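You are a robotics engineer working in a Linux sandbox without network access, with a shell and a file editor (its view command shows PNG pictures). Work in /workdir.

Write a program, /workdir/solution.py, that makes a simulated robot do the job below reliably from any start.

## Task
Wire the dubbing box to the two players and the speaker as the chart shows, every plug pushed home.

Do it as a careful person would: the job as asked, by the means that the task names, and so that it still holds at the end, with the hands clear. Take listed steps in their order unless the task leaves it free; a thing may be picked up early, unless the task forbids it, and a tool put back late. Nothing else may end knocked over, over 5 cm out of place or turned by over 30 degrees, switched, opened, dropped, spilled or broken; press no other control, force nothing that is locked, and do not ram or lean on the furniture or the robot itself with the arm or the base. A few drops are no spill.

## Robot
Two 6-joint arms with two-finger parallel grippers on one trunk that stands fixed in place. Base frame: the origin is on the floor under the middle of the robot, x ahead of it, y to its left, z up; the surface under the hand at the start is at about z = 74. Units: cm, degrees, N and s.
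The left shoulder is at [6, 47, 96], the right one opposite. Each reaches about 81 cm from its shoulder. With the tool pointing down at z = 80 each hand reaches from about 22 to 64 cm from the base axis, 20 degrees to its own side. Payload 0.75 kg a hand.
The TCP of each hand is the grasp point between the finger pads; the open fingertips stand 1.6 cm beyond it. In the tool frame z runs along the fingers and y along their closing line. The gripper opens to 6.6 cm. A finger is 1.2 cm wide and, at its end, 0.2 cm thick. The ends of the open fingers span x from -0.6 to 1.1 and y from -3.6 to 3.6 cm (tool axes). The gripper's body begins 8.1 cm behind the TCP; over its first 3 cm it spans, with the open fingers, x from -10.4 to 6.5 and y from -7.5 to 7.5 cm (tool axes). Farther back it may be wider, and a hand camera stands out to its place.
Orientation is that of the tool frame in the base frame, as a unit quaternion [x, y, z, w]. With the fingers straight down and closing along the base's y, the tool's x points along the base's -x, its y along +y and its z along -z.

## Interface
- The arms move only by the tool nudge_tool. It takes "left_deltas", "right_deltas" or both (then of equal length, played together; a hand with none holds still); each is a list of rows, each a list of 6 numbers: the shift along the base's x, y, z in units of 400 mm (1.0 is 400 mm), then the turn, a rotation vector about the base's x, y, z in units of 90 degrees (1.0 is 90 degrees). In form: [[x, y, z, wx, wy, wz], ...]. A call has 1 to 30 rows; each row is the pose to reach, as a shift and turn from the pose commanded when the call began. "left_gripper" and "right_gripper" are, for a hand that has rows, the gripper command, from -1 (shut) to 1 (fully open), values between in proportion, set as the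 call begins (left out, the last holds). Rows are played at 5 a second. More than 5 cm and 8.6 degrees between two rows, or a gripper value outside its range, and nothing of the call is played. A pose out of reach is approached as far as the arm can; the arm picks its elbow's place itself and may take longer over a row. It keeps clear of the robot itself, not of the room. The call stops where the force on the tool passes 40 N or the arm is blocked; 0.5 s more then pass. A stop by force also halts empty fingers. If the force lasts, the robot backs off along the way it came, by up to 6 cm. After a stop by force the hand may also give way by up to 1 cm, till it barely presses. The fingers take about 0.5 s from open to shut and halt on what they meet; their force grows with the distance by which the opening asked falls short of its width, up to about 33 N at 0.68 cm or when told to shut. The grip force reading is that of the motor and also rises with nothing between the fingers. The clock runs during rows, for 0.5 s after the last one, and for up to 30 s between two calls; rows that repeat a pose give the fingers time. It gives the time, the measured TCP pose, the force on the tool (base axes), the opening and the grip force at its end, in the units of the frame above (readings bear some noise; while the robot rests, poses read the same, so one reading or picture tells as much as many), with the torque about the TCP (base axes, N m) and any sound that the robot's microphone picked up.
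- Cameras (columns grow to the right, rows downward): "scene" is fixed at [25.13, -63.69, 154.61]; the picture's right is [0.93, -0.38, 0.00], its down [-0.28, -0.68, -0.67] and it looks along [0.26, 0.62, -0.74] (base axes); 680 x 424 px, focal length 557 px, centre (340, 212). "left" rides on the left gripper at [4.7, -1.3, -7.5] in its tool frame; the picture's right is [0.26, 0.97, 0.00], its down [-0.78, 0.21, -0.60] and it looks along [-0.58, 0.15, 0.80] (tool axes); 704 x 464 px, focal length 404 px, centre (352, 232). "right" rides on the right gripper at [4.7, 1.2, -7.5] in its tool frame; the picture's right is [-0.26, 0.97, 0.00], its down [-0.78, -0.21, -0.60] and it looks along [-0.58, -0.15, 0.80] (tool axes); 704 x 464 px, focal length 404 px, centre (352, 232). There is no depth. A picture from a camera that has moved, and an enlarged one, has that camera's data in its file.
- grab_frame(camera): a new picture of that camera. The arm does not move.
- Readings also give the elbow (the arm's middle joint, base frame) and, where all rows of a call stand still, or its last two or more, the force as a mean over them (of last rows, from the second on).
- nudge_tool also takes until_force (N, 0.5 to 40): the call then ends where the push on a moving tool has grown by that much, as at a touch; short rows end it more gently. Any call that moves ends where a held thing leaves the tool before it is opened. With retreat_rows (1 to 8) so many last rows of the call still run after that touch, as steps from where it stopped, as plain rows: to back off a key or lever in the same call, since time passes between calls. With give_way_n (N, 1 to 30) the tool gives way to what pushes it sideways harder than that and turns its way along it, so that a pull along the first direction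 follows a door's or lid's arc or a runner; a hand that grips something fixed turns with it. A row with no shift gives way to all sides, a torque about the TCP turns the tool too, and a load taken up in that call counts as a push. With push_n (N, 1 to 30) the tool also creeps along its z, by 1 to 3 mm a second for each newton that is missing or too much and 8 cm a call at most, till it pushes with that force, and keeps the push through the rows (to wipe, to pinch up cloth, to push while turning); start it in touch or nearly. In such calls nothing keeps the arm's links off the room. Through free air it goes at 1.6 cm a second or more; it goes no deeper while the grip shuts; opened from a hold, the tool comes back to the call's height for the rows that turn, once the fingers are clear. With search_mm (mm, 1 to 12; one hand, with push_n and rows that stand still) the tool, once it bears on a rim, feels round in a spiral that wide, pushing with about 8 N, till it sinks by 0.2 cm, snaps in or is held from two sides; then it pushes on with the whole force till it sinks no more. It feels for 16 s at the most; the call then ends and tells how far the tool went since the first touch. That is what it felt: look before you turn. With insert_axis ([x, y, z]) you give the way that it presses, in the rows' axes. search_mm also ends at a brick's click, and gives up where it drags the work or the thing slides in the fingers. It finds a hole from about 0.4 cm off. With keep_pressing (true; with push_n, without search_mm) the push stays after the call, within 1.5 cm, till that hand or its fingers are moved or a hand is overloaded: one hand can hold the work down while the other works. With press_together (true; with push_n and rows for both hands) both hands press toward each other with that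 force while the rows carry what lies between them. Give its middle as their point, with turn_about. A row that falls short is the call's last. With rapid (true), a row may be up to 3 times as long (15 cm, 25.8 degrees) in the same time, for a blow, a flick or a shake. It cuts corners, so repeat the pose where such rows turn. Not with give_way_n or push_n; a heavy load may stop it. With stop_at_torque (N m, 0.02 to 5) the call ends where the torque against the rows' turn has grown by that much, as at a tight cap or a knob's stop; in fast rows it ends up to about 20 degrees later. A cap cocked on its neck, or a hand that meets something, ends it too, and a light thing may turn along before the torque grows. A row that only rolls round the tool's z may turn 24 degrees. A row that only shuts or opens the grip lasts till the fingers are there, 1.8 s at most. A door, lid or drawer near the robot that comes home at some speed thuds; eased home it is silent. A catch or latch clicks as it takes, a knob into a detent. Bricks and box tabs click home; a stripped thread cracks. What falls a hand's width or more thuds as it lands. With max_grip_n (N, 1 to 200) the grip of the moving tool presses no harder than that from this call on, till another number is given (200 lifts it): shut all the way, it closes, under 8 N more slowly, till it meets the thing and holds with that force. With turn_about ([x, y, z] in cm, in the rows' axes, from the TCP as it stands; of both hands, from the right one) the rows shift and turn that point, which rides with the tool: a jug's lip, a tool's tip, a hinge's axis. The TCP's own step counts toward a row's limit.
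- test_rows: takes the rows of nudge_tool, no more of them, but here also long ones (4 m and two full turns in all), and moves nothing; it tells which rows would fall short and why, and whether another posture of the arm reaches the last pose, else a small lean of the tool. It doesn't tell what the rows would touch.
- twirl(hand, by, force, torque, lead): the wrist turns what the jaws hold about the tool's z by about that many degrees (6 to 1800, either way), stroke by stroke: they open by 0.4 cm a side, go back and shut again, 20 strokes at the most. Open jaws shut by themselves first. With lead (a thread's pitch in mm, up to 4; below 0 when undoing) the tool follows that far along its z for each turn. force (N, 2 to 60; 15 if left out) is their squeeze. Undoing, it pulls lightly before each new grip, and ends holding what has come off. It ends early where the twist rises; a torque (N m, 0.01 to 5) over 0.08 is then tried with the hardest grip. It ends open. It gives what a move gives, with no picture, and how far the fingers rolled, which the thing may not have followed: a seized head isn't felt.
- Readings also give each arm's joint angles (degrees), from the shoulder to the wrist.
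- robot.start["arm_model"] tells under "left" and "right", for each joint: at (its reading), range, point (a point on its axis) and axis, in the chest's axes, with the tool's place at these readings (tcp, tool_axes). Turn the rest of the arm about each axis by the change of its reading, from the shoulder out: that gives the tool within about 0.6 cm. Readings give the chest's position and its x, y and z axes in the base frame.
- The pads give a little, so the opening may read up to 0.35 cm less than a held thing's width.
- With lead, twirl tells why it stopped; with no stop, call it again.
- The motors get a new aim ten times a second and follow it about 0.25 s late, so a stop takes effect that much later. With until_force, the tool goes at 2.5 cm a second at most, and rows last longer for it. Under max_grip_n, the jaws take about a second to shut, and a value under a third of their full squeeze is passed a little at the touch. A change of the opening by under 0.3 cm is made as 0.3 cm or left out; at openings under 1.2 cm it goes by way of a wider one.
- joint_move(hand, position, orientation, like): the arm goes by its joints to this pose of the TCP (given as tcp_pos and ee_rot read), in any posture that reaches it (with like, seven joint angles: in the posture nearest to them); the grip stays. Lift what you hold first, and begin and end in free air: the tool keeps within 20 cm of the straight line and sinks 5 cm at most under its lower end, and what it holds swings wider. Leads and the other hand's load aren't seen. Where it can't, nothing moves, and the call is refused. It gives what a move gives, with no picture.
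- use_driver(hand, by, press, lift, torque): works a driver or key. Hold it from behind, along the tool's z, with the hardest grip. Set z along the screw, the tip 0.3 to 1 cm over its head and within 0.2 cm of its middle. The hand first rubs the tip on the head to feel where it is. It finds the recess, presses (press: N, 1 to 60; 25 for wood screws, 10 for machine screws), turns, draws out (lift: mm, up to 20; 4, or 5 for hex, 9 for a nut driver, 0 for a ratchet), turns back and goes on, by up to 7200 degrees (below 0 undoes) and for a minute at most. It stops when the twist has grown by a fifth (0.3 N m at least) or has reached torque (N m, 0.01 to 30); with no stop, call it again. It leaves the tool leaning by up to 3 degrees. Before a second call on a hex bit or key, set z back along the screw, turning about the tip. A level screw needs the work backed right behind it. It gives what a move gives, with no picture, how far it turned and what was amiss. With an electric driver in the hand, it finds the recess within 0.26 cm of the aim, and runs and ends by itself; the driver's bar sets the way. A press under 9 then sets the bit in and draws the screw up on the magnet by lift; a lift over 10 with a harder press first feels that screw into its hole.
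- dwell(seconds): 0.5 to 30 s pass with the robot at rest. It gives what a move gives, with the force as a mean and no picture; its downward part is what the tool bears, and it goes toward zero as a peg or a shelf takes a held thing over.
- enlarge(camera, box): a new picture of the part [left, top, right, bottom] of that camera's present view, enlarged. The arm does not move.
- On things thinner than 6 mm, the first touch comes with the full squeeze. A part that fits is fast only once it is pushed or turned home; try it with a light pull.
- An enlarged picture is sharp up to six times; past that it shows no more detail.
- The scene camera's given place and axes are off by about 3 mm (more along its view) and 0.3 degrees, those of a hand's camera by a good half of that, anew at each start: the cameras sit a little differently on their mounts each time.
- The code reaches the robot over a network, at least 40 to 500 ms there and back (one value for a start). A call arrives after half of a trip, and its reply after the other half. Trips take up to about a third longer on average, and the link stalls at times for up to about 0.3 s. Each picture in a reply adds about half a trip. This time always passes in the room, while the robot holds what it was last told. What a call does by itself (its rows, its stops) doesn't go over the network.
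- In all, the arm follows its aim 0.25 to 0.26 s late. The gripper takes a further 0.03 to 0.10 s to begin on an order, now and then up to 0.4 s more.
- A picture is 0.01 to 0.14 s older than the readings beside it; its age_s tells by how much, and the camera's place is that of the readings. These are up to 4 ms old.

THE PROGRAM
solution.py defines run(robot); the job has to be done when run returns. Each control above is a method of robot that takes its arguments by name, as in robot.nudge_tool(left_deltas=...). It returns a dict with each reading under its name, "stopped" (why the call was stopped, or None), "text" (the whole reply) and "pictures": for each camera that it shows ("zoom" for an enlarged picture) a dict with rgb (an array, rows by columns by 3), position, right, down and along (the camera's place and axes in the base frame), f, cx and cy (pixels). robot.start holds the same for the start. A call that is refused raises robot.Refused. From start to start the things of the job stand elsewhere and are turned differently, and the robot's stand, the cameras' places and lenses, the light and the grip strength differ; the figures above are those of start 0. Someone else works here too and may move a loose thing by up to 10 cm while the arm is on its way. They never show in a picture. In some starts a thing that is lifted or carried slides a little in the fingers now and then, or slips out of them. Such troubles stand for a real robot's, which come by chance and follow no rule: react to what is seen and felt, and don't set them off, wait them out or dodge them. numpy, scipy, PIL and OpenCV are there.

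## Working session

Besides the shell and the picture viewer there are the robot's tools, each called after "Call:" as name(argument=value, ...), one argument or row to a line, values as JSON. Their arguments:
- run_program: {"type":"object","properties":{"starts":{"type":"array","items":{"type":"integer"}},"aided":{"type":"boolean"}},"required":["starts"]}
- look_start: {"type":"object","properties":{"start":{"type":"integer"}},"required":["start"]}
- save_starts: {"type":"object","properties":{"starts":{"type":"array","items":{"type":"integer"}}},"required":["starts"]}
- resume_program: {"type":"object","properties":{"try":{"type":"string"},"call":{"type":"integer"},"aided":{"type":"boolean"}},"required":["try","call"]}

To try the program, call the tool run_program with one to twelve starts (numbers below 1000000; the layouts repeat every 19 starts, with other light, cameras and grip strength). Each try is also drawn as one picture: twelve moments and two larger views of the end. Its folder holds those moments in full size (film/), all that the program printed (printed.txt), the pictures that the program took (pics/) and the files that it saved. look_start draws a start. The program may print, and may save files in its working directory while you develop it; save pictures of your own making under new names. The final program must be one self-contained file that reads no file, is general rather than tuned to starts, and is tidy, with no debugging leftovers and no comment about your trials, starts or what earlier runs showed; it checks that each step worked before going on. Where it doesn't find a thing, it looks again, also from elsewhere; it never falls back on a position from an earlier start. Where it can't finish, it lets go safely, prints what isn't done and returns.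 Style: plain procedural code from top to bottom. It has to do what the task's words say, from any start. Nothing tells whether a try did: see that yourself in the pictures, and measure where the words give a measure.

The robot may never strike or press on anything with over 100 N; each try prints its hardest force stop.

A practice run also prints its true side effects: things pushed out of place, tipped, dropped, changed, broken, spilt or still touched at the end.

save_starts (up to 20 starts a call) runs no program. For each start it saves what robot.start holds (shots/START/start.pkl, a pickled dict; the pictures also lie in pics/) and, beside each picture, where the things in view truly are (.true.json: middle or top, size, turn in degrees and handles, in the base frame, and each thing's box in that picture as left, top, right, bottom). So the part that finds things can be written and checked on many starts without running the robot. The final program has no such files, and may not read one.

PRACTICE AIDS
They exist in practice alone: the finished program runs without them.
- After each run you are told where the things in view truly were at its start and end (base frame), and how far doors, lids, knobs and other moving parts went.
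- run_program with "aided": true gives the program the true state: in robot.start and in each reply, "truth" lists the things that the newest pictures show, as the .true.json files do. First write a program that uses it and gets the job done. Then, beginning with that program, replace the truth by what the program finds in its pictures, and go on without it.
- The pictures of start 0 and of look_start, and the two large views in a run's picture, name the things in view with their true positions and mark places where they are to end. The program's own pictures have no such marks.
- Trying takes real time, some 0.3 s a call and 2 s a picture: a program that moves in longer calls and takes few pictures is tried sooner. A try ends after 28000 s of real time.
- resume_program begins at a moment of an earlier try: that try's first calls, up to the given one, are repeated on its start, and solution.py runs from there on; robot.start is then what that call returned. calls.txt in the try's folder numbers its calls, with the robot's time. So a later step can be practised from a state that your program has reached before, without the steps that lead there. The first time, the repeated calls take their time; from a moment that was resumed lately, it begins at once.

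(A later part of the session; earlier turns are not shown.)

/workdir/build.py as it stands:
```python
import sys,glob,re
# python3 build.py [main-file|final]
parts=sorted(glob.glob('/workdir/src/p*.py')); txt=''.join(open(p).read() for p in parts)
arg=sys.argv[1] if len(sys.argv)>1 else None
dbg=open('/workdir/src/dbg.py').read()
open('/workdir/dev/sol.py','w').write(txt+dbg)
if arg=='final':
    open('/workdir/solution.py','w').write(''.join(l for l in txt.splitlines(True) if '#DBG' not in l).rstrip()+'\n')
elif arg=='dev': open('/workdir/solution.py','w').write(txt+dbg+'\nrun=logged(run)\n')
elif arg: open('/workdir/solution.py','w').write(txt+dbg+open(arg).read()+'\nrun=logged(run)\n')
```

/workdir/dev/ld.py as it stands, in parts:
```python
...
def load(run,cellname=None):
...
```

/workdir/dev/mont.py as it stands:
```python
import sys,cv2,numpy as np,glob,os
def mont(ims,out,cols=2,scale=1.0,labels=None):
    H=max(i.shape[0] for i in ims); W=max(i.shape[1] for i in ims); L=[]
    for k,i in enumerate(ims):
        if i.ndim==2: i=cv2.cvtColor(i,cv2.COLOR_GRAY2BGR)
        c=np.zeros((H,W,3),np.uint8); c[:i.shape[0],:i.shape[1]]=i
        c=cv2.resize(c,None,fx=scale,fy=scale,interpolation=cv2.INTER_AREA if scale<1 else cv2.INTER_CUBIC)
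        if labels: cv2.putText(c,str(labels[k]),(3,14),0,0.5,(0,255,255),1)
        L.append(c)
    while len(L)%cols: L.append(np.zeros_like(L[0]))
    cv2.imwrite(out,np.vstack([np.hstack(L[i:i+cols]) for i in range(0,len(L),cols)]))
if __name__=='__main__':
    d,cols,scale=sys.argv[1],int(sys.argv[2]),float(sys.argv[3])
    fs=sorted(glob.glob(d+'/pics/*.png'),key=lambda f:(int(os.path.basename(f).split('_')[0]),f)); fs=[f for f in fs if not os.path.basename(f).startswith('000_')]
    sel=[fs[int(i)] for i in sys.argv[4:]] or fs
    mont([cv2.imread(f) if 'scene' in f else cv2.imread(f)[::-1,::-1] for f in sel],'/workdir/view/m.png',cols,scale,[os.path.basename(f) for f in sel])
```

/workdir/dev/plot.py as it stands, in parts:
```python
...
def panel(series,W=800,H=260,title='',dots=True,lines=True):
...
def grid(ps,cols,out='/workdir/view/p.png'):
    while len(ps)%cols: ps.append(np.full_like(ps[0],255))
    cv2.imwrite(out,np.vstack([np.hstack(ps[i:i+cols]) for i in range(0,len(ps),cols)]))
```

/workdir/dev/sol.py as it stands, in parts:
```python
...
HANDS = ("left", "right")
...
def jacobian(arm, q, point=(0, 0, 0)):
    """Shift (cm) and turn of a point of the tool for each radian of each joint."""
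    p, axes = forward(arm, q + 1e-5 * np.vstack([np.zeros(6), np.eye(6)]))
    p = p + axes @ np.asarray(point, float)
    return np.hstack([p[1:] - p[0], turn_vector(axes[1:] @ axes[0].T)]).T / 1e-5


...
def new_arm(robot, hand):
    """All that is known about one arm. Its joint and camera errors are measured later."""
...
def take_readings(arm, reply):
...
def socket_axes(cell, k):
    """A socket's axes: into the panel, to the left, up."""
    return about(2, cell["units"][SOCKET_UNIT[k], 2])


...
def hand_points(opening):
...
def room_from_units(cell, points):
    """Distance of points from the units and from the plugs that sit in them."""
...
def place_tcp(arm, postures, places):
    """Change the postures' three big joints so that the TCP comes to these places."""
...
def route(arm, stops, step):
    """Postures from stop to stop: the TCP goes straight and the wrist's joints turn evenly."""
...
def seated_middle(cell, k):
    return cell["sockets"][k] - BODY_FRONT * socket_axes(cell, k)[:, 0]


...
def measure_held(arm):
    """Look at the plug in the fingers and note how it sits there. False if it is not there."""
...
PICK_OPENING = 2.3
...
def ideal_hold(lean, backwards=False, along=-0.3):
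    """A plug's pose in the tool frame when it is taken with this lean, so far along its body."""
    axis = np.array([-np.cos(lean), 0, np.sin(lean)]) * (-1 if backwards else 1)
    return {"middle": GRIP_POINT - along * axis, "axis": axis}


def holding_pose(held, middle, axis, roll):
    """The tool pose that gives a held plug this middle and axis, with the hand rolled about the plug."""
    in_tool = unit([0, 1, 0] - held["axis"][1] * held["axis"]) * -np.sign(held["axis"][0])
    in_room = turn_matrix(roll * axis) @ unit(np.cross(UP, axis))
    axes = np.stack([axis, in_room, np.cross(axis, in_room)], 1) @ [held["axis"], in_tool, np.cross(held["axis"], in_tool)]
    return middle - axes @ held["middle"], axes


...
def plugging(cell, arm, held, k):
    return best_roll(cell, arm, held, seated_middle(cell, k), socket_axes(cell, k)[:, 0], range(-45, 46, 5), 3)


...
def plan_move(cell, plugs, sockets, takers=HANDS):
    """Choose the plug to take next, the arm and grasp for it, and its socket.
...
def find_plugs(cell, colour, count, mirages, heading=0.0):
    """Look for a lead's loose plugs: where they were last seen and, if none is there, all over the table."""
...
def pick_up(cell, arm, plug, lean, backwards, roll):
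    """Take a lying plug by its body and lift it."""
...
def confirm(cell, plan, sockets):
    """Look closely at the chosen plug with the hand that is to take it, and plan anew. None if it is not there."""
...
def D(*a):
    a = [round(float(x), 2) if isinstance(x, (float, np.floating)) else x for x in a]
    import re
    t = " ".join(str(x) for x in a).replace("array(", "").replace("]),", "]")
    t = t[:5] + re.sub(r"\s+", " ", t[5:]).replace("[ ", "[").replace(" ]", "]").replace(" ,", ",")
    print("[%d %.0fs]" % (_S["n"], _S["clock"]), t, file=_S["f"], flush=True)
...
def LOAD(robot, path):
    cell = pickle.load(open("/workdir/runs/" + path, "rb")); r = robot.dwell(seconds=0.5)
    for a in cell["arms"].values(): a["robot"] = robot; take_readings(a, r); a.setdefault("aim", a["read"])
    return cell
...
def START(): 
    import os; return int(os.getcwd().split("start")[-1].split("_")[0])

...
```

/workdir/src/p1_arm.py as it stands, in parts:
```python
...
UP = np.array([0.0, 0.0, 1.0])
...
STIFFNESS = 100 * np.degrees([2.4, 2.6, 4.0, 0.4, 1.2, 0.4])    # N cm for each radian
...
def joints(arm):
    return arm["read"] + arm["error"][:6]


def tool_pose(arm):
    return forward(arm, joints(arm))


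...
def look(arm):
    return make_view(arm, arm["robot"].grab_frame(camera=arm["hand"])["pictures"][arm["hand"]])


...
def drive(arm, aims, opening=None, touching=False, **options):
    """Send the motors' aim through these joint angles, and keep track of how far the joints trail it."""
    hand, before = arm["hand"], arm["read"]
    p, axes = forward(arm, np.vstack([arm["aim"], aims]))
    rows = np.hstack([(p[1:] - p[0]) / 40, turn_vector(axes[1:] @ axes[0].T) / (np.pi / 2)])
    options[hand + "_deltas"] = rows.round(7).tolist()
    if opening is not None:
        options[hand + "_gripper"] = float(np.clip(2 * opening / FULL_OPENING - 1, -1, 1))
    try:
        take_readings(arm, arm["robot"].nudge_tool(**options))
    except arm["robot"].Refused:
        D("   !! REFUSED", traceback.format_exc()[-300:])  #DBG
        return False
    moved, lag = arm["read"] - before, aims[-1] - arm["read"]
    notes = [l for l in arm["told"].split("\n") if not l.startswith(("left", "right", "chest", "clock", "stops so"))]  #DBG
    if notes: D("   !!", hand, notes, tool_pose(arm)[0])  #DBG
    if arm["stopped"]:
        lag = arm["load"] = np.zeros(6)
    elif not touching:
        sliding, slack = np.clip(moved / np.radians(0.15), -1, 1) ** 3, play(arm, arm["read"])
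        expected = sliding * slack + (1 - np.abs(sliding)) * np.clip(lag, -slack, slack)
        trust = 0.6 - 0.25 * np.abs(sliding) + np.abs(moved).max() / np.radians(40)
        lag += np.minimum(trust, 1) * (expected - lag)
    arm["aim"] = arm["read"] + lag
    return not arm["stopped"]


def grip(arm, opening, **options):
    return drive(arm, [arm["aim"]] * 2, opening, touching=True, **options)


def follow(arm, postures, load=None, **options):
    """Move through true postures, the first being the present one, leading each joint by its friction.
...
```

View /workdir/view/m.png

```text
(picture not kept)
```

```bash
cd /workdir && ls shots/0 shots/0/pics; python3 - <<'E'
import json,glob
for f in sorted(glob.glob('shots/0/**/*.true.json',recursive=True)):
    d=json.load(open(f)); d=d if isinstance(d,list) else d.get('things',d)
    print(f,len(d)); 
    for t in d[:40]:
        if 'plug' in t['name'] or 'lead' in t['name']: print('  ',{k:v for k,v in t.items() if k!='box'})
    break
E
cat dev/plot.py | head -30
```

```text
shots/0:
pics
start.pkl

shots/0/pics:
000_left.json
000_left.png
000_left.true.json
000_right.json
000_right.png
000_right.true.json
000_scene.json
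000_scene.png
000_scene.true.json
shots/0/pics/000_left.true.json 16
   {'name': 'green lead', 'centre': [28.1, 3.8, 74.3], 'corners': [[25.0, -13.1, 74.2], [29.0, -13.4, 74.2], [30.5, 22.9, 74.6], [26.5, 22.9, 74.6]], 'top_z': 74.7}
   {'name': 'green plug', 'centre': [26.6, 25.2, 74.6], 'size': [1.3, 1.3, 5.0], 'yaw': 0.0, 'tilt': 90, 'foot_top_z': [73.9, 75.4]}
   {'name': 'green plug', 'centre': [30.6, 25.1, 74.6], 'size': [1.3, 1.3, 5.0], 'yaw': 0.0, 'tilt': 90, 'foot_top_z': [73.9, 75.4]}
   {'name': 'white lead', 'centre': [43.5, -18.2, 74.4], 'corners': [[35.5, -9.5, 74.6], [47.8, -27.3, 74.8], [50.4, -25.8, 74.3], [38.9, -7.5, 74.6]], 'top_z': 74.8}
   {'name': 'white plug', 'centre': [34.3, -7.6, 74.6], 'size': [1.3, 1.3, 5.0], 'yaw': 33.0, 'tilt': 90, 'foot_top_z': [73.9, 75.4]}
   {'name': 'white plug', 'centre': [37.7, -5.5, 74.6], 'size': [1.3, 1.3, 5.0], 'yaw': 32.0, 'tilt': 90, 'foot_top_z': [73.9, 75.4]}
   {'name': 'red lead', 'centre': [46.3, -28.5, 75.1], 'corners': [[43.3, -21.7, 74.7], [46.4, -34.4, 76.2], [48.4, -33.9, 74.6], [47.2, -21.4, 74.9]], 'top_z': 76.7}
   {'name': 'red plug', 'centre': [43.2, -19.4, 74.6], 'size': [1.3, 1.3, 5.0], 'yaw': 2.0, 'tilt': 90, 'foot_top_z': [73.9, 75.4]}
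   {'name': 'red plug', 'centre': [47.3, -19.1, 75.0], 'size': [1.3, 1.3, 5.0], 'yaw': 42.0, 'tilt': 92, 'foot_top_z': [74.3, 75.7]}
   {'name': 'yellow lead', 'centre': [47.3, -14.9, 74.6], 'corners': [[44.5, -20.2, 74.6], [47.3, -20.9, 74.2], [51.1, -8.4, 74.6], [47.2, -7.2, 74.6]], 'top_z': 74.9}
   {'name': 'yellow plug', 'centre': [47.8, -5.1, 74.6], 'size': [1.3, 1.3, 5.0], 'yaw': -15.0, 'tilt': 90, 'foot_top_z': [73.8, 75.5]}
   {'name': 'yellow plug', 'centre': [51.8, -6.2, 74.6], 'size': [1.3, 1.3, 5.0], 'yaw': -15.0, 'tilt': 90, 'foot_top_z': [73.8, 75.5]}
   {'name': 'blue lead', 'centre': [49.2, 12.5, 74.5], 'corners': [[46.9, 2.4, 74.5], [50.4, 2.3, 74.2], [50.7, 24.5, 74.6], [46.7, 24.1, 74.6]], 'top_z': 74.7}
   {'name': 'blue plug', 'centre': [46.5, 26.3, 74.6], 'size': [1.3, 1.3, 5.0], 'yaw': 7.0, 'tilt': 90, 'foot_top_z': [73.9, 75.4]}
   {'name': 'blue plug', 'centre': [50.5, 26.7, 74.6], 'size': [1.3, 1.3, 5.0], 'yaw': 7.0, 'tilt': 90, 'foot_top_z': [73.9, 75.4]}
   {'name': 'orange lead', 'centre': [47.0, 22.4, 74.3], 'corners': [[40.0, 37.8, 74.6], [50.0, 7.8, 74.2], [53.4, 8.7, 74.2], [43.8, 39.1, 74.6]], 'top_z': 74.7}
import numpy as np,cv2
COL=[(200,0,0),(0,0,220),(0,150,0),(150,0,150),(0,130,200),(90,90,90)]
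def panel(series,W=800,H=260,title='',dots=True,lines=True):
    im=np.full((H,W,3),255,np.uint8)
    series=[(np.arange(len(s)),np.asarray(s)) if not isinstance(s,tuple) else s for s in series]
    X=np.concatenate([s[0] for s in series]);Y=np.concatenate([s[1] for s in series])
    x0,x1,y0,y1=X.min(),X.max()+1e-9,Y.min(),Y.max()+1e-9
    f=lambda x,y:np.stack([45+(np.asarray(x)-x0)/(x1-x0)*(W-55),H-18-(np.asarray(y)-y0)/(y1-y0)*(H-30)],-1).astype(np.int32)
    def ticks(a,b):
        s=10**np.floor(np.log10((b-a)/4)); s*=[m for m in(1,2,5,10) if (b-a)/(s*m)<10][0]; return np.arange(np.ceil(a/s),b/s)*s
    for t in ticks(y0,y1): p=f(x0,t); cv2.line(im,(45,int(p[1])),(W,int(p[1])),(220,220,220)); cv2.putText(im,'%g'%round(t,6),(2,int(p[1])+4),0,.35,(0,0,0))
    for t in ticks(x0,x1): p=f(t,y0); cv2.line(im,(int(p[0]),0),(int(p[0]),H-18),(220,220,220)); cv2.putText(im,'%g'%round(t,6),(int(p[0])-8,H-4),0,.35,(0,0,0))
    for (x,y),c in zip(series,COL*5):
        P=f(x,y)
        if lines: cv2.polylines(im,[P],False,c,1,cv2.LINE_AA)
        if dots:
            for p in P: cv2.circle(im,(int(p[0]),int(p[1])),2,c,-1)
    cv2.putText(im,title,(50,12),0,.45,(0,0,0)); return im
def grid(ps,cols,out='/workdir/view/p.png'):
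    while len(ps)%cols: ps.append(np.full_like(ps[0],255))
    cv2.imwrite(out,np.vstack([np.hstack(ps[i:i+cols]) for i in range(0,len(ps),cols)]))
```

```bash
cd /workdir && cat > dev/layouts.py <<'E'
import json,glob,numpy as np,cv2
C={'red':(0,0,220),'white':(150,150,150),'yellow':(0,200,230),'blue':(220,80,0),'orange':(0,120,255),'green':(0,150,0)}
ims=[]
for s in range(19):
    im=np.full((190,400,3),255,np.uint8); f=lambda p:(int(200-p[1]*3.6),int(185-(p[0]-15)*3.6))
    seen=set()
    for fn in glob.glob('/workdir/shots/%d/pics/*.true.json'%s):
        d=json.load(open(fn)); d=d if isinstance(d,list) else d.get('things',d)
        for t in d:
            key=(t['name'],tuple(t.get('centre',[])))
            if key in seen: continue
            seen.add(key); w=t['name'].split()
            if w[-1]=='lead':
                cv2.polylines(im,[np.array([f(p) for p in t['corners']])],False,C[w[0]],1,cv2.LINE_AA)
            elif w[-1]=='plug': cv2.circle(im,f(t['centre']),4,C[w[0]],-1)
            elif 'speaker' in t['name']:
                c=t['centre']; cv2.circle(im,f((c[0]-8.5,c[1])),4,(0,0,0),1)
                for dy in (17,21.5,29.5,33.5,37.5,41.5,45.5,49.5,59.5,64,68.5): cv2.circle(im,f((c[0]-8.5,c[1]-dy)),2,(0,0,0),1)
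    cv2.line(im,f((17.3,55)),f((17.3,-55)),(0,0,0)); cv2.putText(im,str(s),(3,15),0,.5,(0,0,0)); cv2.rectangle(im,(0,0),(399,189),(200,200,200))
    ims.append(im)
ims.append(ims[0]*0+255)
cv2.imwrite('/workdir/view/p.png',np.vstack([np.hstack(ims[i:i+4]) for i in range(0,20,4)]))
E
python3 dev/layouts.py
```

```text
(no output)
```

View /workdir/view/p.png

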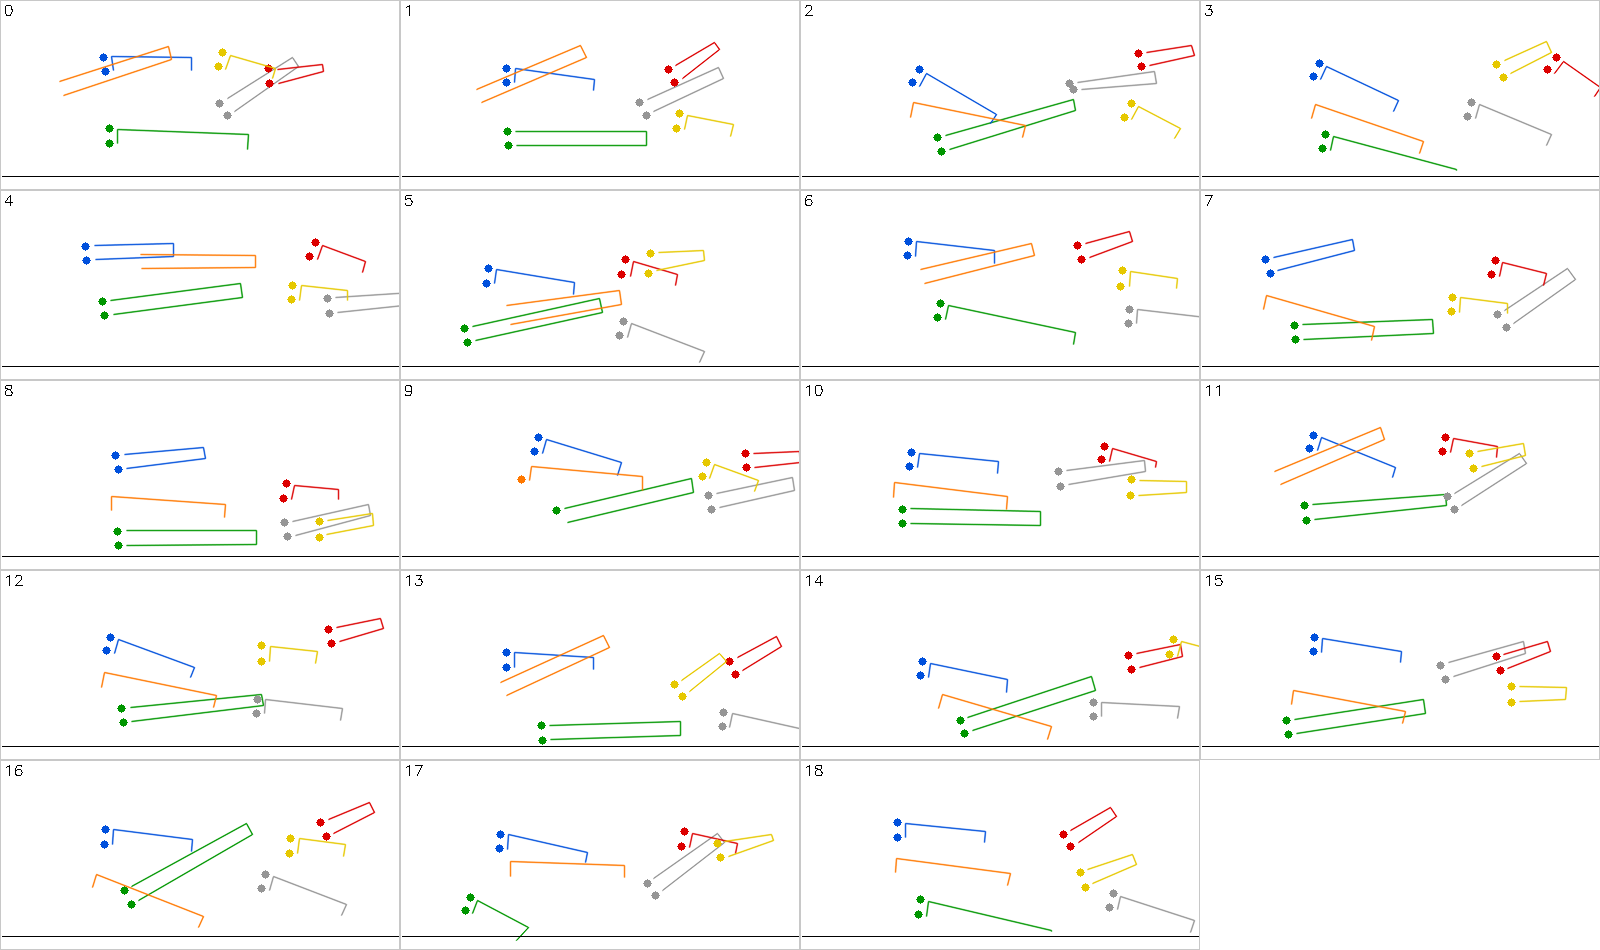

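```bash
cd /workdir
cat dev/ld.py | head -40; cat > dev/t16.py <<'E'
import sys,pickle; sys.path.insert(0,'/workdir/dev')
from sol import *
from plot import *
class R: pass
ps=[]
for run in sys.argv[1:]:
    st,log=pickle.load(open('/workdir/runs/%s/log.pkl'%run,'rb')); r=R(); r.start=st
    arms={h:new_arm(r,h) for h in HANDS}; T=[];M=[];N=[]
    for n,name,kw,e in log:
        if name!='nudge_tool': continue
        h='left' if 'left_deltas' in kw else 'right'; a=arms[h]; b=a['read']; take_readings(a,e)
        J=jacobian(a,a['read']); tau=J[:3].T@a['force']/100+J[3:].T@a['torque']
        if len(kw[h+'_deltas'])>5: T.append(tau); M.append(np.degrees(a['read']-b)); N.append(n)
    T=np.array(T);M=np.array(M)
    ps+=[panel([(np.clip(M[:,j],-30,30),np.clip(T[:,j],-4,4))],520,200,'%s j%d'%(run,j+1),lines=False) for j in range(6)]
grid(ps,3)
E
python3 dev/t16.py 016_start0 016_start6
```

```text
from sol import *
from mont import mont
import glob
class Rb: pass
def load(run,cellname=None):
    d=glob.glob('/workdir/runs/'+run)[0]
    st,log=pickle.load(open(d+'/log.pkl','rb'))
    cs=sorted(glob.glob(d+'/cell_*.pkl'),key=lambda f:int(f.split('_')[-1][:-4]))
    cell=pickle.load(open('/workdir/runs/'+cellname if cellname else cs[-1],'rb')); V={}
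    for n,name,kw,e in log:
        if name=='keep': continue
        if 'left_tcp_pos' in e or 'right_tcp_pos' in e:
            for a in cell['arms'].values():
                if a['hand']+'_tcp_pos' in e: take_readings(a,e)
        if e['pictures'] and kw['camera']!='scene':
            p=dict(list(e['pictures'].values())[0]); jpg=p['rgb']
            v=make_view(cell['arms'][kw['camera']],p); v['jpg']=jpg; v['truth']=e.get('truth'); v['n']=n; V[n]=Lazy(v); del V[n]['rgb']
    return cell,V,log
class Lazy(dict):
    def __missing__(s,k):
        if k=='rgb': return np.ascontiguousarray(cv2.imdecode(s['jpg'],1)[:,:,::-1])
        raise KeyError(k)
```

View /workdir/view/p.png

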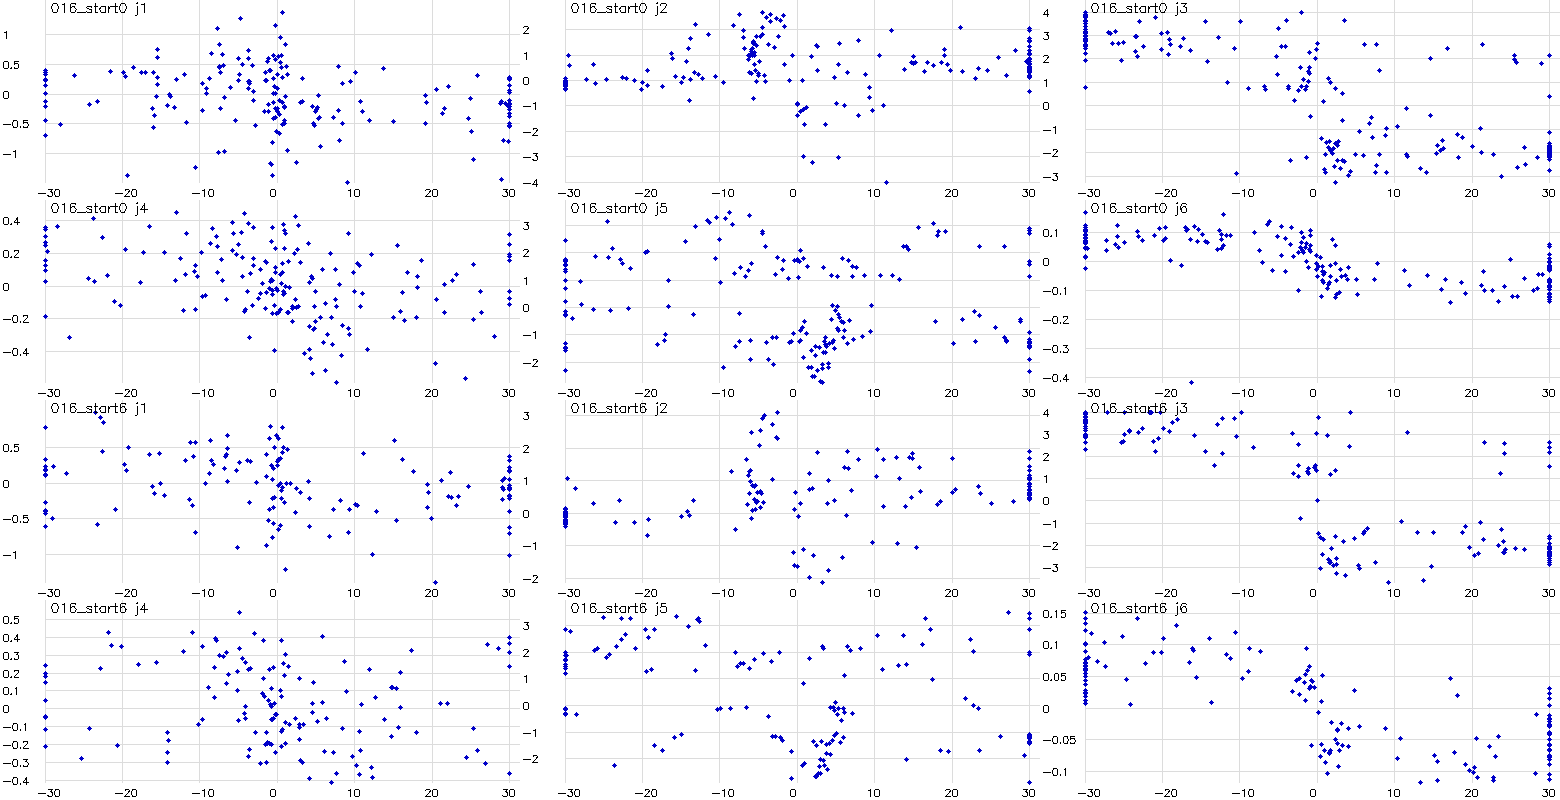

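```bash
cd /workdir && cat dev/e4.py | head -20; python3 - <<'E'
import re
p='/workdir/src/p1_arm.py'; s=open(p).read()
s=s.replace("""        trust = 0.6 - 0.25""","""        arm["strain"] = lag - expected  #DBG
        trust = 0.6 - 0.25""")
open(p,'w').write(s)
E
cat > dev/e5.py <<'E'
def run(robot):
    cell=LOAD(robot,{0:'016_start0/cell_302.pkl',13:'016_start13/cell_257.pkl'}[START()])
    cell['tried']=[]
    sockets=cell['wiring']['yellow']
    plan=confirm(cell,plan_move(cell,find_plugs(cell,'yellow',2,[]),sockets),sockets)
    arm=plan['arm']; D(pick_up(cell,arm,plan['plug'],*plan['grasp']))
    def seg(d,**o):
        q=joints(arm); p=tool_pose(arm)[0]
        ok=follow(arm,route(arm,[q,*place_tcp(arm,[q],[p+d])],2.0),**o)
        J=jacobian(arm,joints(arm))[:3]; W=np.diag(1/np.radians([.12,.25,.2,.15,.15,.2]))
        A=J.T/STIFFNESS[:,None]; f=np.linalg.lstsq(W@A,W@arm['strain'],rcond=None)[0]
        D('seg',ok,tool_pose(arm)[0].round(1),'F',arm['force'],'strain',np.degrees(arm['strain']),'f',f.round(1),arm['opening'])
        return ok and np.linalg.norm(f)<12
    for i in range(9):
        if not seg(4*UP): break
        if i%2: robot.grab_frame(camera='scene'); look(arm)
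    measure_held(arm)
    for i in range(5):
        if not seg(np.array([-2,-4,0])): break
    for g in (14,10,7,4):
        grip(arm,0,max_grip_n=g); seg(np.array([0,8,0])); seg(np.array([0,-8,0])); D(g); measure_held(arm)
    grip(arm,0,max_grip_n=200)
    robot.grab_frame(camera='scene')
    for i in range(7): seg(np.array([1.5,0,-4]))
    robot.grab_frame(camera='scene')
    for u in (10,6,4,2):
        seg(3*UP); D('until',u); seg(25*UP,until_force=u); seg((86-tool_pose(arm)[0][2])*UP)
E
ls runs/016_start13/cell_2*; python3 build.py dev/e5.py
```

```text
def run(robot):
    cell=LOAD(robot,'016_start8/cell_677.pkl')
    colour_of = {k: colour for colour, sockets in cell["wiring"].items() for k in sockets}
    cell["plugged"][4]=False
    for _ in range(2):
        for k in sorted(cell["plugged"])[::-1]: press_home(cell,k,colour_of[k])
    print(left_to_do(cell))
runs/016_start13/cell_221.pkl
runs/016_start13/cell_232.pkl
runs/016_start13/cell_243.pkl
runs/016_start13/cell_258.pkl
runs/016_start13/cell_275.pkl
```

Call:
resume_program(
  try="016_start0",
  call=302,
  aided=true,
)

```text
start 0: the program ran to its end; ended at 727 s after 74 calls; force stops 0; side effects: copy yellow lead a is still touched; picture: runs/018_start0/film.png
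truly, at the start (base frame, cm): green lead middle [28.1, 3.8, 74.3]; green plug middle [26.6, 25.2, 74.6], turned 0.0 degrees; green plug middle [30.6, 25.1, 74.6], turned 0.0 degrees; white lead middle [43.5, -18.2, 74.4]; white plug middle [34.3, -7.6, 74.6], turned 33.0 degrees; white plug middle [37.7, -5.5, 74.6], turned 32.0 degrees; red lead middle [46.3, -28.5, 75.1]; red plug middle [43.2, -19.4, 74.6], turned 2.0 degrees; red plug middle [47.3, -19.1, 75.0], turned 42.0 degrees; yellow lead middle [47.3, -14.9, 74.6]; yellow plug middle [47.8, -5.1, 74.6], turned -15.0 degrees; yellow plug middle [51.8, -6.2, 74.6], turned -15.0 degrees; blue lead middle [49.2, 12.5, 74.5]; blue plug middle [46.5, 26.3, 74.6], turned 7.0 degrees; blue plug middle [50.5, 26.7, 74.6], turned 7.0 degrees; orange lead middle [47.0, 22.4, 74.3]
truly, at the end (base frame, cm): green lead middle [28.1, 3.8, 74.3]; green plug middle [26.6, 25.2, 74.6], turned 0.0 degrees; green plug middle [30.6, 25.1, 74.6], turned 0.0 degrees; white lead middle [46.5, -0.4, 76.6]; white plug middle [54.5, 13.9, 78.2], turned 90.0 degrees; white plug middle [54.5, -2.4, 78.2], turned 89.0 degrees; red lead middle [47.4, 6.6, 76.7]; red plug middle [54.4, 1.6, 78.2], turned 80.0 degrees; red plug middle [54.6, 9.4, 78.2], turned -90.0 degrees; yellow lead middle [41.1, -24.7, 77.9]; yellow plug middle [50.1, -25.4, 83.7], turned -50.0 degrees; yellow plug middle [46.1, -26.1, 74.7], turned 107.0 degrees; blue lead middle [49.2, 12.5, 74.5]; blue plug middle [46.4, 26.3, 74.7], turned 6.0 degrees; blue plug middle [50.4, 26.7, 74.7], turned 6.0 degrees; orange lead middle [47.0, 22.4, 74.3]
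```

```bash
cd /workdir && cut -c1-170 runs/018_start0/dbg.txt | tail -n +5; ls runs/018_start0/pics | grep png | tr '\n' ' '
```

```text
[10 590s]   down [-0.09 -0.04 -0.38] 0.38 [-8.6 -8.1 9.]
[13 594s]   held [0.24 -0.1 1.34] lean 25.25 skew 0.0 match 1.0 open 1.16
[13 594s] True
[14 597s] seg True [47.9 -5.9 84.] F [9.1 7.7 -4.7] strain [0. -0.27 0.46 -0. -0.32 -0.11] f [0.9 0.7 -0.] 1.16
[15 599s] seg True [48. -5.9 87.9] F [8.7 9. -2.6] strain [0. -0.28 0.25 0.03 0.23 -0.47] f [-2. -1.8 1.4] 1.16
[18 602s] seg True [48.2 -5.6 91.9] F [7.2 6.5 -2.3] strain [-0. -0.59 1.35 -0. -0.63 0.38] f [1.4 1.1 -0.] 1.16
[19 604s] seg True [48.2 -5.6 95.8] F [6. 6.9 -2.] strain [-0. -0.23 0.32 0.41 -0.48 -0.73] f [1.7 2.2 0.5] 1.16
[22 608s] seg True [48.4 -5.5 99.6] F [1.2 0.4 -4.] strain [0.01 -0.53 0.58 -0.08 -0.31 0.36] f [0.1 -0.2 1.] 1.16
[23 610s] seg True [48.6 -5.4 103.6] F [1.7 1.6 -5.3] strain [-0.01 -0.47 0.68 0.49 -0.28 -0.59] f [-0.3 0.5 1.2] 1.16
[26 613s] seg True [48.7 -5.3 107.6] F [1.2 0.7 -5.2] strain [0.17 -0.31 0.57 -0.39 -0.54 0.59] f [2. 1.4 -0.] 1.16
[27 615s] seg True [48.9 -5.1 111.5] F [0.3 0.9 -3.7] strain [0. -0.43 0.37 -0.61 0.1 0.53] f [-1.5 -2.7 -0.] 1.16
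[30 619s] seg True [49. -5. 115.8] F [-0.7 -0.1 -4.3] strain [0. -0.28 0.98 0.35 -0.62 -0.59] f [2.1 2.6 0.7] 1.16
[31 619s]   held [0.23 -0.1 1.34] lean 25.74 skew 0.0 match 1.0 open 1.16
[32 622s] seg True [47.1 -8.9 115.9] F [7.3 7.8 2.4] strain [0.15 -0.26 0.29 -0.6 0.09 0.53] f [-1. -1.8 -0.6] 1.16
[33 624s] seg True [45.1 -13. 115.9] F [7.4 6.2 2.5] strain [-0.08 0.24 -0.31 0.57 0.46 -0.52] f [-2. -0.4 -0.3] 1.16
[34 626s] seg True [43. -17. 116.2] F [7.3 5. 3.3] strain [-0.19 0.2 0.25 0.44 -0.18 -0.47] f [1.5 1.7 -0.] 1.16
[35 628s] seg True [41. -21. 116.6] F [6.3 4. 2.2] strain [0.17 0.18 0.34 -0.3 -0.12 0.37] f [1.6 1. -1.4] 1.16
[36 630s] seg True [39. -25.1 117.] F [5.6 3.8 3.4] strain [0.09 0.13 0.48 -0.36 -0.49 0.45] f [3.8 1.6 -0.8] 1.16
[38 634s] seg True [39.2 -17. 116.2] F [-4.8 -4.2 -4.5] strain [0.12 -0.67 -0.43 -0.44 0.15 0.33] f [-2.9 -3.7 1.8] 1.19
[39 637s] seg True [39. -25.2 116.8] F [4.9 5. 2.9] strain [-0.09 0.71 0.23 0.55 -0.17 -0.59] f [3.8 3.9 -1.6] 1.19
[39 637s] 14
[40 637s]   held [0.23 -0.1 1.36] lean 25.32 skew 0.0 match 1.0 open 1.19
[42 641s] seg True [39.2 -17.2 116.1] F [-3.4 -5.7 -4.5] strain [0.12 -0.74 0.08 0.32 -0.2 -0.31] f [-2. -1. 2.5] 1.22
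[43 644s] seg True [39.1 -25.1 116.7] F [3.6 5.1 3.3] strain [0. 0.36 0.47 -0.55 -0.28 0.46] f [3.7 1.1 -2.] 1.22
[43 644s] 10
[44 644s]   held [0.22 -0.1 1.36] lean 25.24 skew 0.0 match 1.0 open 1.22
[46 648s] seg True [39.3 -17.2 116.1] F [-1.4 -2.8 -1.] strain [0.24 -0.56 -0.05 -0.19 -0.08 0.55] f [-1.6 -1.5 1.4] 1.22
[47 651s] seg True [39.2 -25.2 116.9] F [5.1 4.6 2.8] strain [-0.15 0.38 0.66 0.37 -0.09 -0.68] f [2.3 2.3 -1.7] 1.22
[47 651s] 7
[48 651s]   held [0.22 -0.1 1.36] lean 25.29 skew 0.0 match 1.0 open 1.22
[50 655s] seg True [39.4 -17.4 116.1] F [-3.6 -5.4 -4.2] strain [-0.03 -0.35 -0.54 0.34 0.3 0.01] f [-3.1 -2. 1.8] 1.25
[51 658s] seg True [39.2 -25.5 116.6] F [4.9 3.8 3.1] strain [0.2 0.59 0.22 -0.59 -0.3 0.58] f [4.7 2.1 -2.4] 1.25
[51 658s] 4
[52 658s]   held [0.23 -0.1 1.36] lean 25.31 skew 0.0 match 1.0 open 1.25
[55 663s] seg True [40.6 -25.4 112.4] F [-0.3 0.1 2.4] strain [-0.14 -0.22 -0.09 -0. -0.01 0.01] f [-0.8 -1. 1.1] 1.16
[56 665s] seg True [42.1 -25.4 108.3] F [-1.3 0.3 1.9] strain [-0.12 -0.01 -0.53 0.37 0.33 -0.77] f [-2.2 -0.7 1.4] 1.16
[57 667s] seg True [43.4 -25.5 104.1] F [-6.6 -3.2 -1.7] strain [0.12 0.27 -0.52 -0.34 -0.01 0.59] f [1.2 0.2 -0.7] 1.16
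[58 669s] seg True [44.7 -25.6 100.] F [-6. -2.7 -1.3] strain [-0.14 0.29 -0.33 0.49 -0.25 -0.89] f [2.4 1.9 -0.2] 1.16
[59 671s] seg True [46. -25.7 96.1] F [-6.4 -2.1 -2.4] strain [0.08 0.44 -0.42 -0.42 0.09 0.69] f [1. -0.1 -1.8] 1.16
[60 673s] seg True [47.4 -25.6 92.1] F [-6.5 -2.5 0.] strain [-0.23 0.16 -0.26 0.47 0.4 -0.59] f [-1.8 -0.3 1.2] 1.16
[61 675s] seg True [48.7 -25.7 88.1] F [-7.3 -2.6 0.6] strain [0. 0.41 -0.74 -0.23 0.46 0.17] f [-1.3 -0.9 -0.1] 1.16
[63 678s] seg True [48.8 -25.7 91.2] F [6.3 4. -2.1] strain [-0.01 -0.04 0.26 -0.09 -0.19 0.02] f [0.9 0.2 -0.7] 1.16
[63 678s] until 10
[64 690s] seg True [49.2 -25.6 116.4] F [1.4 0.8 -4.6] strain [0.21 -0.89 1.25 -0.13 -0.46 0.55] f [-0.9 -0.4 0.9] 1.16
[65 694s] seg True [48.8 -26. 85.9] F [-7.4 -3.8 0.6] strain [0.27 0.75 -2.25 -0.47 0.99 0.23] f [-2.7 -1.3 1.1] 1.16
[66 696s] seg True [49.4 -25.8 89.3] F [6.8 2.2 -4.4] strain [-0.03 -0.24 1.11 0.66 -0.35 -0.72] f [0.7 1.6 -0.6] 1.16
[66 696s] until 6
[67 708s] seg True [49.7 -25.5 114.2] F [1.3 1.4 -4.1] strain [-0.57 -0.9 0.85 -0.19 0.02 0.3] f [-3.7 -3.8 1.7] 1.16
[68 712s] seg True [49.5 -25.9 86.1] F [-7.5 -4. 1.1] strain [0.64 0.74 -1.77 0.46 0.49 -0.11] f [-0.5 2.5 -0.7] 1.16
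[69 714s] seg True [50. -25.7 89.6] F [8.5 2.7 -2.8] strain [-0.02 0.04 0.88 0. -0.01 -0.32] f [-0.4 -0.1 -1.6] 1.16
[69 714s] until 4
[70 717s]    !! right ["stopped in row 3 (right hand): the force on the tool changed by as much as was asked; the commanded pose now lies on the row's line, as far along 
[70 717s] seg False [50.3 -25.6 92.3] F [1. 0.8 3.3] strain [-0.02 0.04 0.88 0. -0.01 -0.32] f [-0.4 -0. -1.6] 1.16
[71 719s] seg True [49.9 -25.7 85.] F [-7.9 -3. 0.7] strain [0.07 -0.66 -1.13 -1.08 1.2 1.45] f [-7.6 -5.5 7.1] 1.16
[72 721s] seg True [49.8 -25.7 87.7] F [8.2 2.7 -3.] strain [-0.08 -0.21 -0.37 -0.11 0.75 -0.] f [-4.8 -2.5 3.4] 1.16
[72 721s] until 2
[73 725s]    !! right ["stopped in row 5 (right hand): the force on the tool changed by as much as was asked; the commanded pose now lies on the row's line, as far along 
[73 725s] seg False [49.9 -25.6 93.3] F [2.1 1.7 2.9] strain [-0.08 -0.21 -0.37 -0.11 0.75 -0.] f [-5.1 -2.6 2.8] 1.16
[74 727s] seg True [49.5 -25.9 85.2] F [-6.8 -2.8 1.2] strain [0.06 -0.23 -1.63 -0.96 1.97 0.82] f [-11.2 -6.5 7.7] 1.16
348_left.png 351_left.png 354_right.png 356_right.png 361_zoom.png 365_scene.png 366_right.png 369_scene.png 370_right.png 373_scene.png 374_right.png 377_scene.png 378_right.png 380_zoom.png 389_zoom.png 393_zoom.png 398_zoom.png 402_zoom.png 404_scene.png 412_scene.png 
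```

View /workdir/runs/018_start0/film.png

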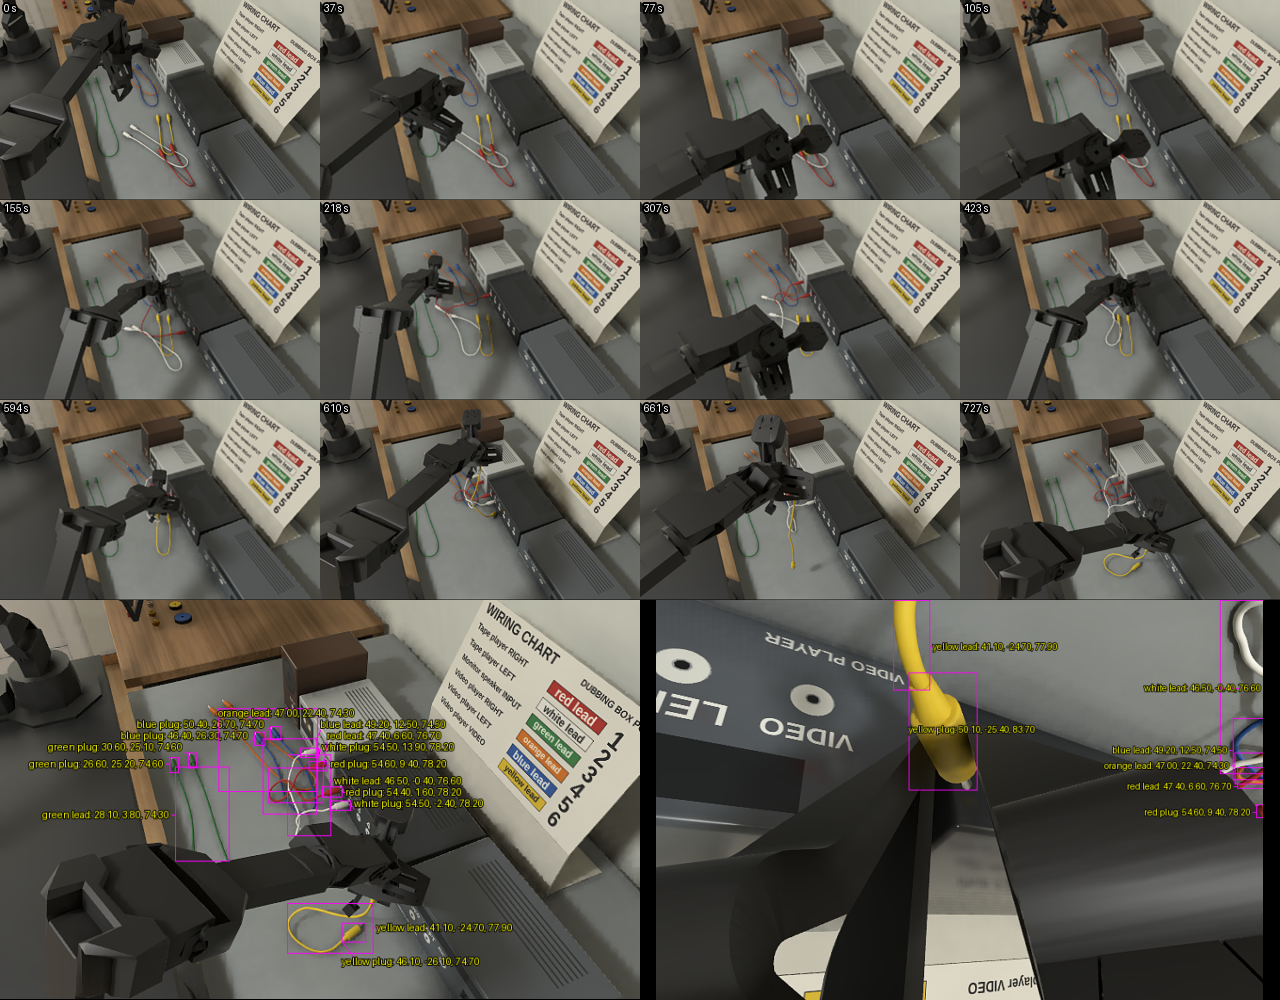

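```bash
cd /workdir
sed -i '/arm\["strain"\]/d' src/p1_arm.py; python3 build.py dev; cat > dev/t17.py <<'E'
import sys,pickle; sys.path.insert(0,'/workdir/dev')
from sol import *
cell=pickle.load(open('/workdir/runs/016_start0/cell_302.pkl','rb')); arm=cell['arms']['right']
pts=hand_points(PICK_OPENING)
for k in (8,9):
  for lean in (20,25,31,37):
    o=[]
    for along in (-0.9,-0.65,-0.4,-0.1,0.1,0.4):
        held=ideal_hold(np.radians(lean),False,along)
        p,axes=holding_pose(held,seated_middle(cell,k),socket_axes(cell,k)[:,0],0)
        r=room_from_units(cell,p+pts@axes.T); o.append('%.2f@%s %.1f'%(r.min(),pts[r.argmin()].round(1),plugging(cell,arm,held,k)[0]))
    print(k,lean,' | '.join(o))
E
python3 dev/t17.py
```

```text
8 20 1.19@[-2.1  3.6 -3. ] 0.0 | 0.94@[-2.1  3.6 -3. ] 0.2 | 0.69@[-2.1  3.6 -3. ] 0.8 | 0.39@[-2.1  3.6 -3. ] inf | 0.19@[-2.1  3.6 -3. ] inf | -0.11@[-2.1  3.6 -3. ] inf
8 25 1.29@[-0.3  0.   1.6] 0.0 | 1.04@[-0.3  1.4  1.6] 0.1 | 0.79@[-0.3  0.   1.6] 0.5 | 0.49@[-0.3  0.   1.6] 1.6 | 0.29@[-0.3  1.4  1.6] inf | -0.01@[-0.3  1.4  1.6] inf
8 31 1.27@[-0.3  0.   1.6] 0.0 | 1.02@[-0.3  0.   1.6] 0.1 | 0.77@[-0.3  0.   1.6] 0.6 | 0.47@[-0.3  0.   1.6] 1.7 | 0.27@[-0.3  0.   1.6] inf | -0.03@[-0.3  0.   1.6] inf
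8 37 1.26@[-0.3 -1.4  1.6] 0.0 | 1.01@[-0.3 -1.4  1.6] 0.1 | 0.76@[-0.3 -1.4  1.6] 0.6 | 0.46@[-0.3 -1.4  1.6] 1.7 | 0.26@[-0.3 -1.4  1.6] inf | -0.04@[-0.3 -1.4  1.6] inf
9 20 1.19@[-2.1  1.8 -3. ] 0.0 | 0.94@[-2.1  1.8 -3. ] 0.2 | 0.69@[-2.1  1.8 -3. ] 0.8 | 0.39@[-2.1  1.8 -3. ] inf | 0.19@[-2.1  1.8 -3. ] inf | -0.11@[-2.1  1.8 -3. ] inf
9 25 1.29@[-0.3 -1.4  1.6] 0.0 | 1.04@[-0.3 -1.4  1.6] 0.1 | 0.79@[-0.3 -1.4  1.6] 0.5 | 0.49@[-0.3 -1.4  1.6] 1.6 | 0.29@[-0.3 -1.4  1.6] inf | -0.01@[-0.3 -1.4  1.6] inf
9 31 1.27@[-0.3 -1.4  1.6] 0.1 | 1.02@[-0.3 -1.4  1.6] 0.2 | 0.77@[-0.3 -1.4  1.6] 0.7 | 0.47@[-0.3 -1.4  1.6] 1.8 | 0.27@[-0.3 -1.4  1.6] inf | -0.03@[-0.3 -1.4  1.6] inf
9 37 1.26@[-0.3 -1.4  1.6] 0.2 | 1.01@[-0.3 -1.4  1.6] 0.3 | 0.76@[-0.3 -1.4  1.6] 0.8 | 0.46@[-0.3 -1.4  1.6] 1.9 | 0.26@[-0.3 -1.4  1.6] inf | -0.04@[-0.3 -1.4  1.6] inf
```

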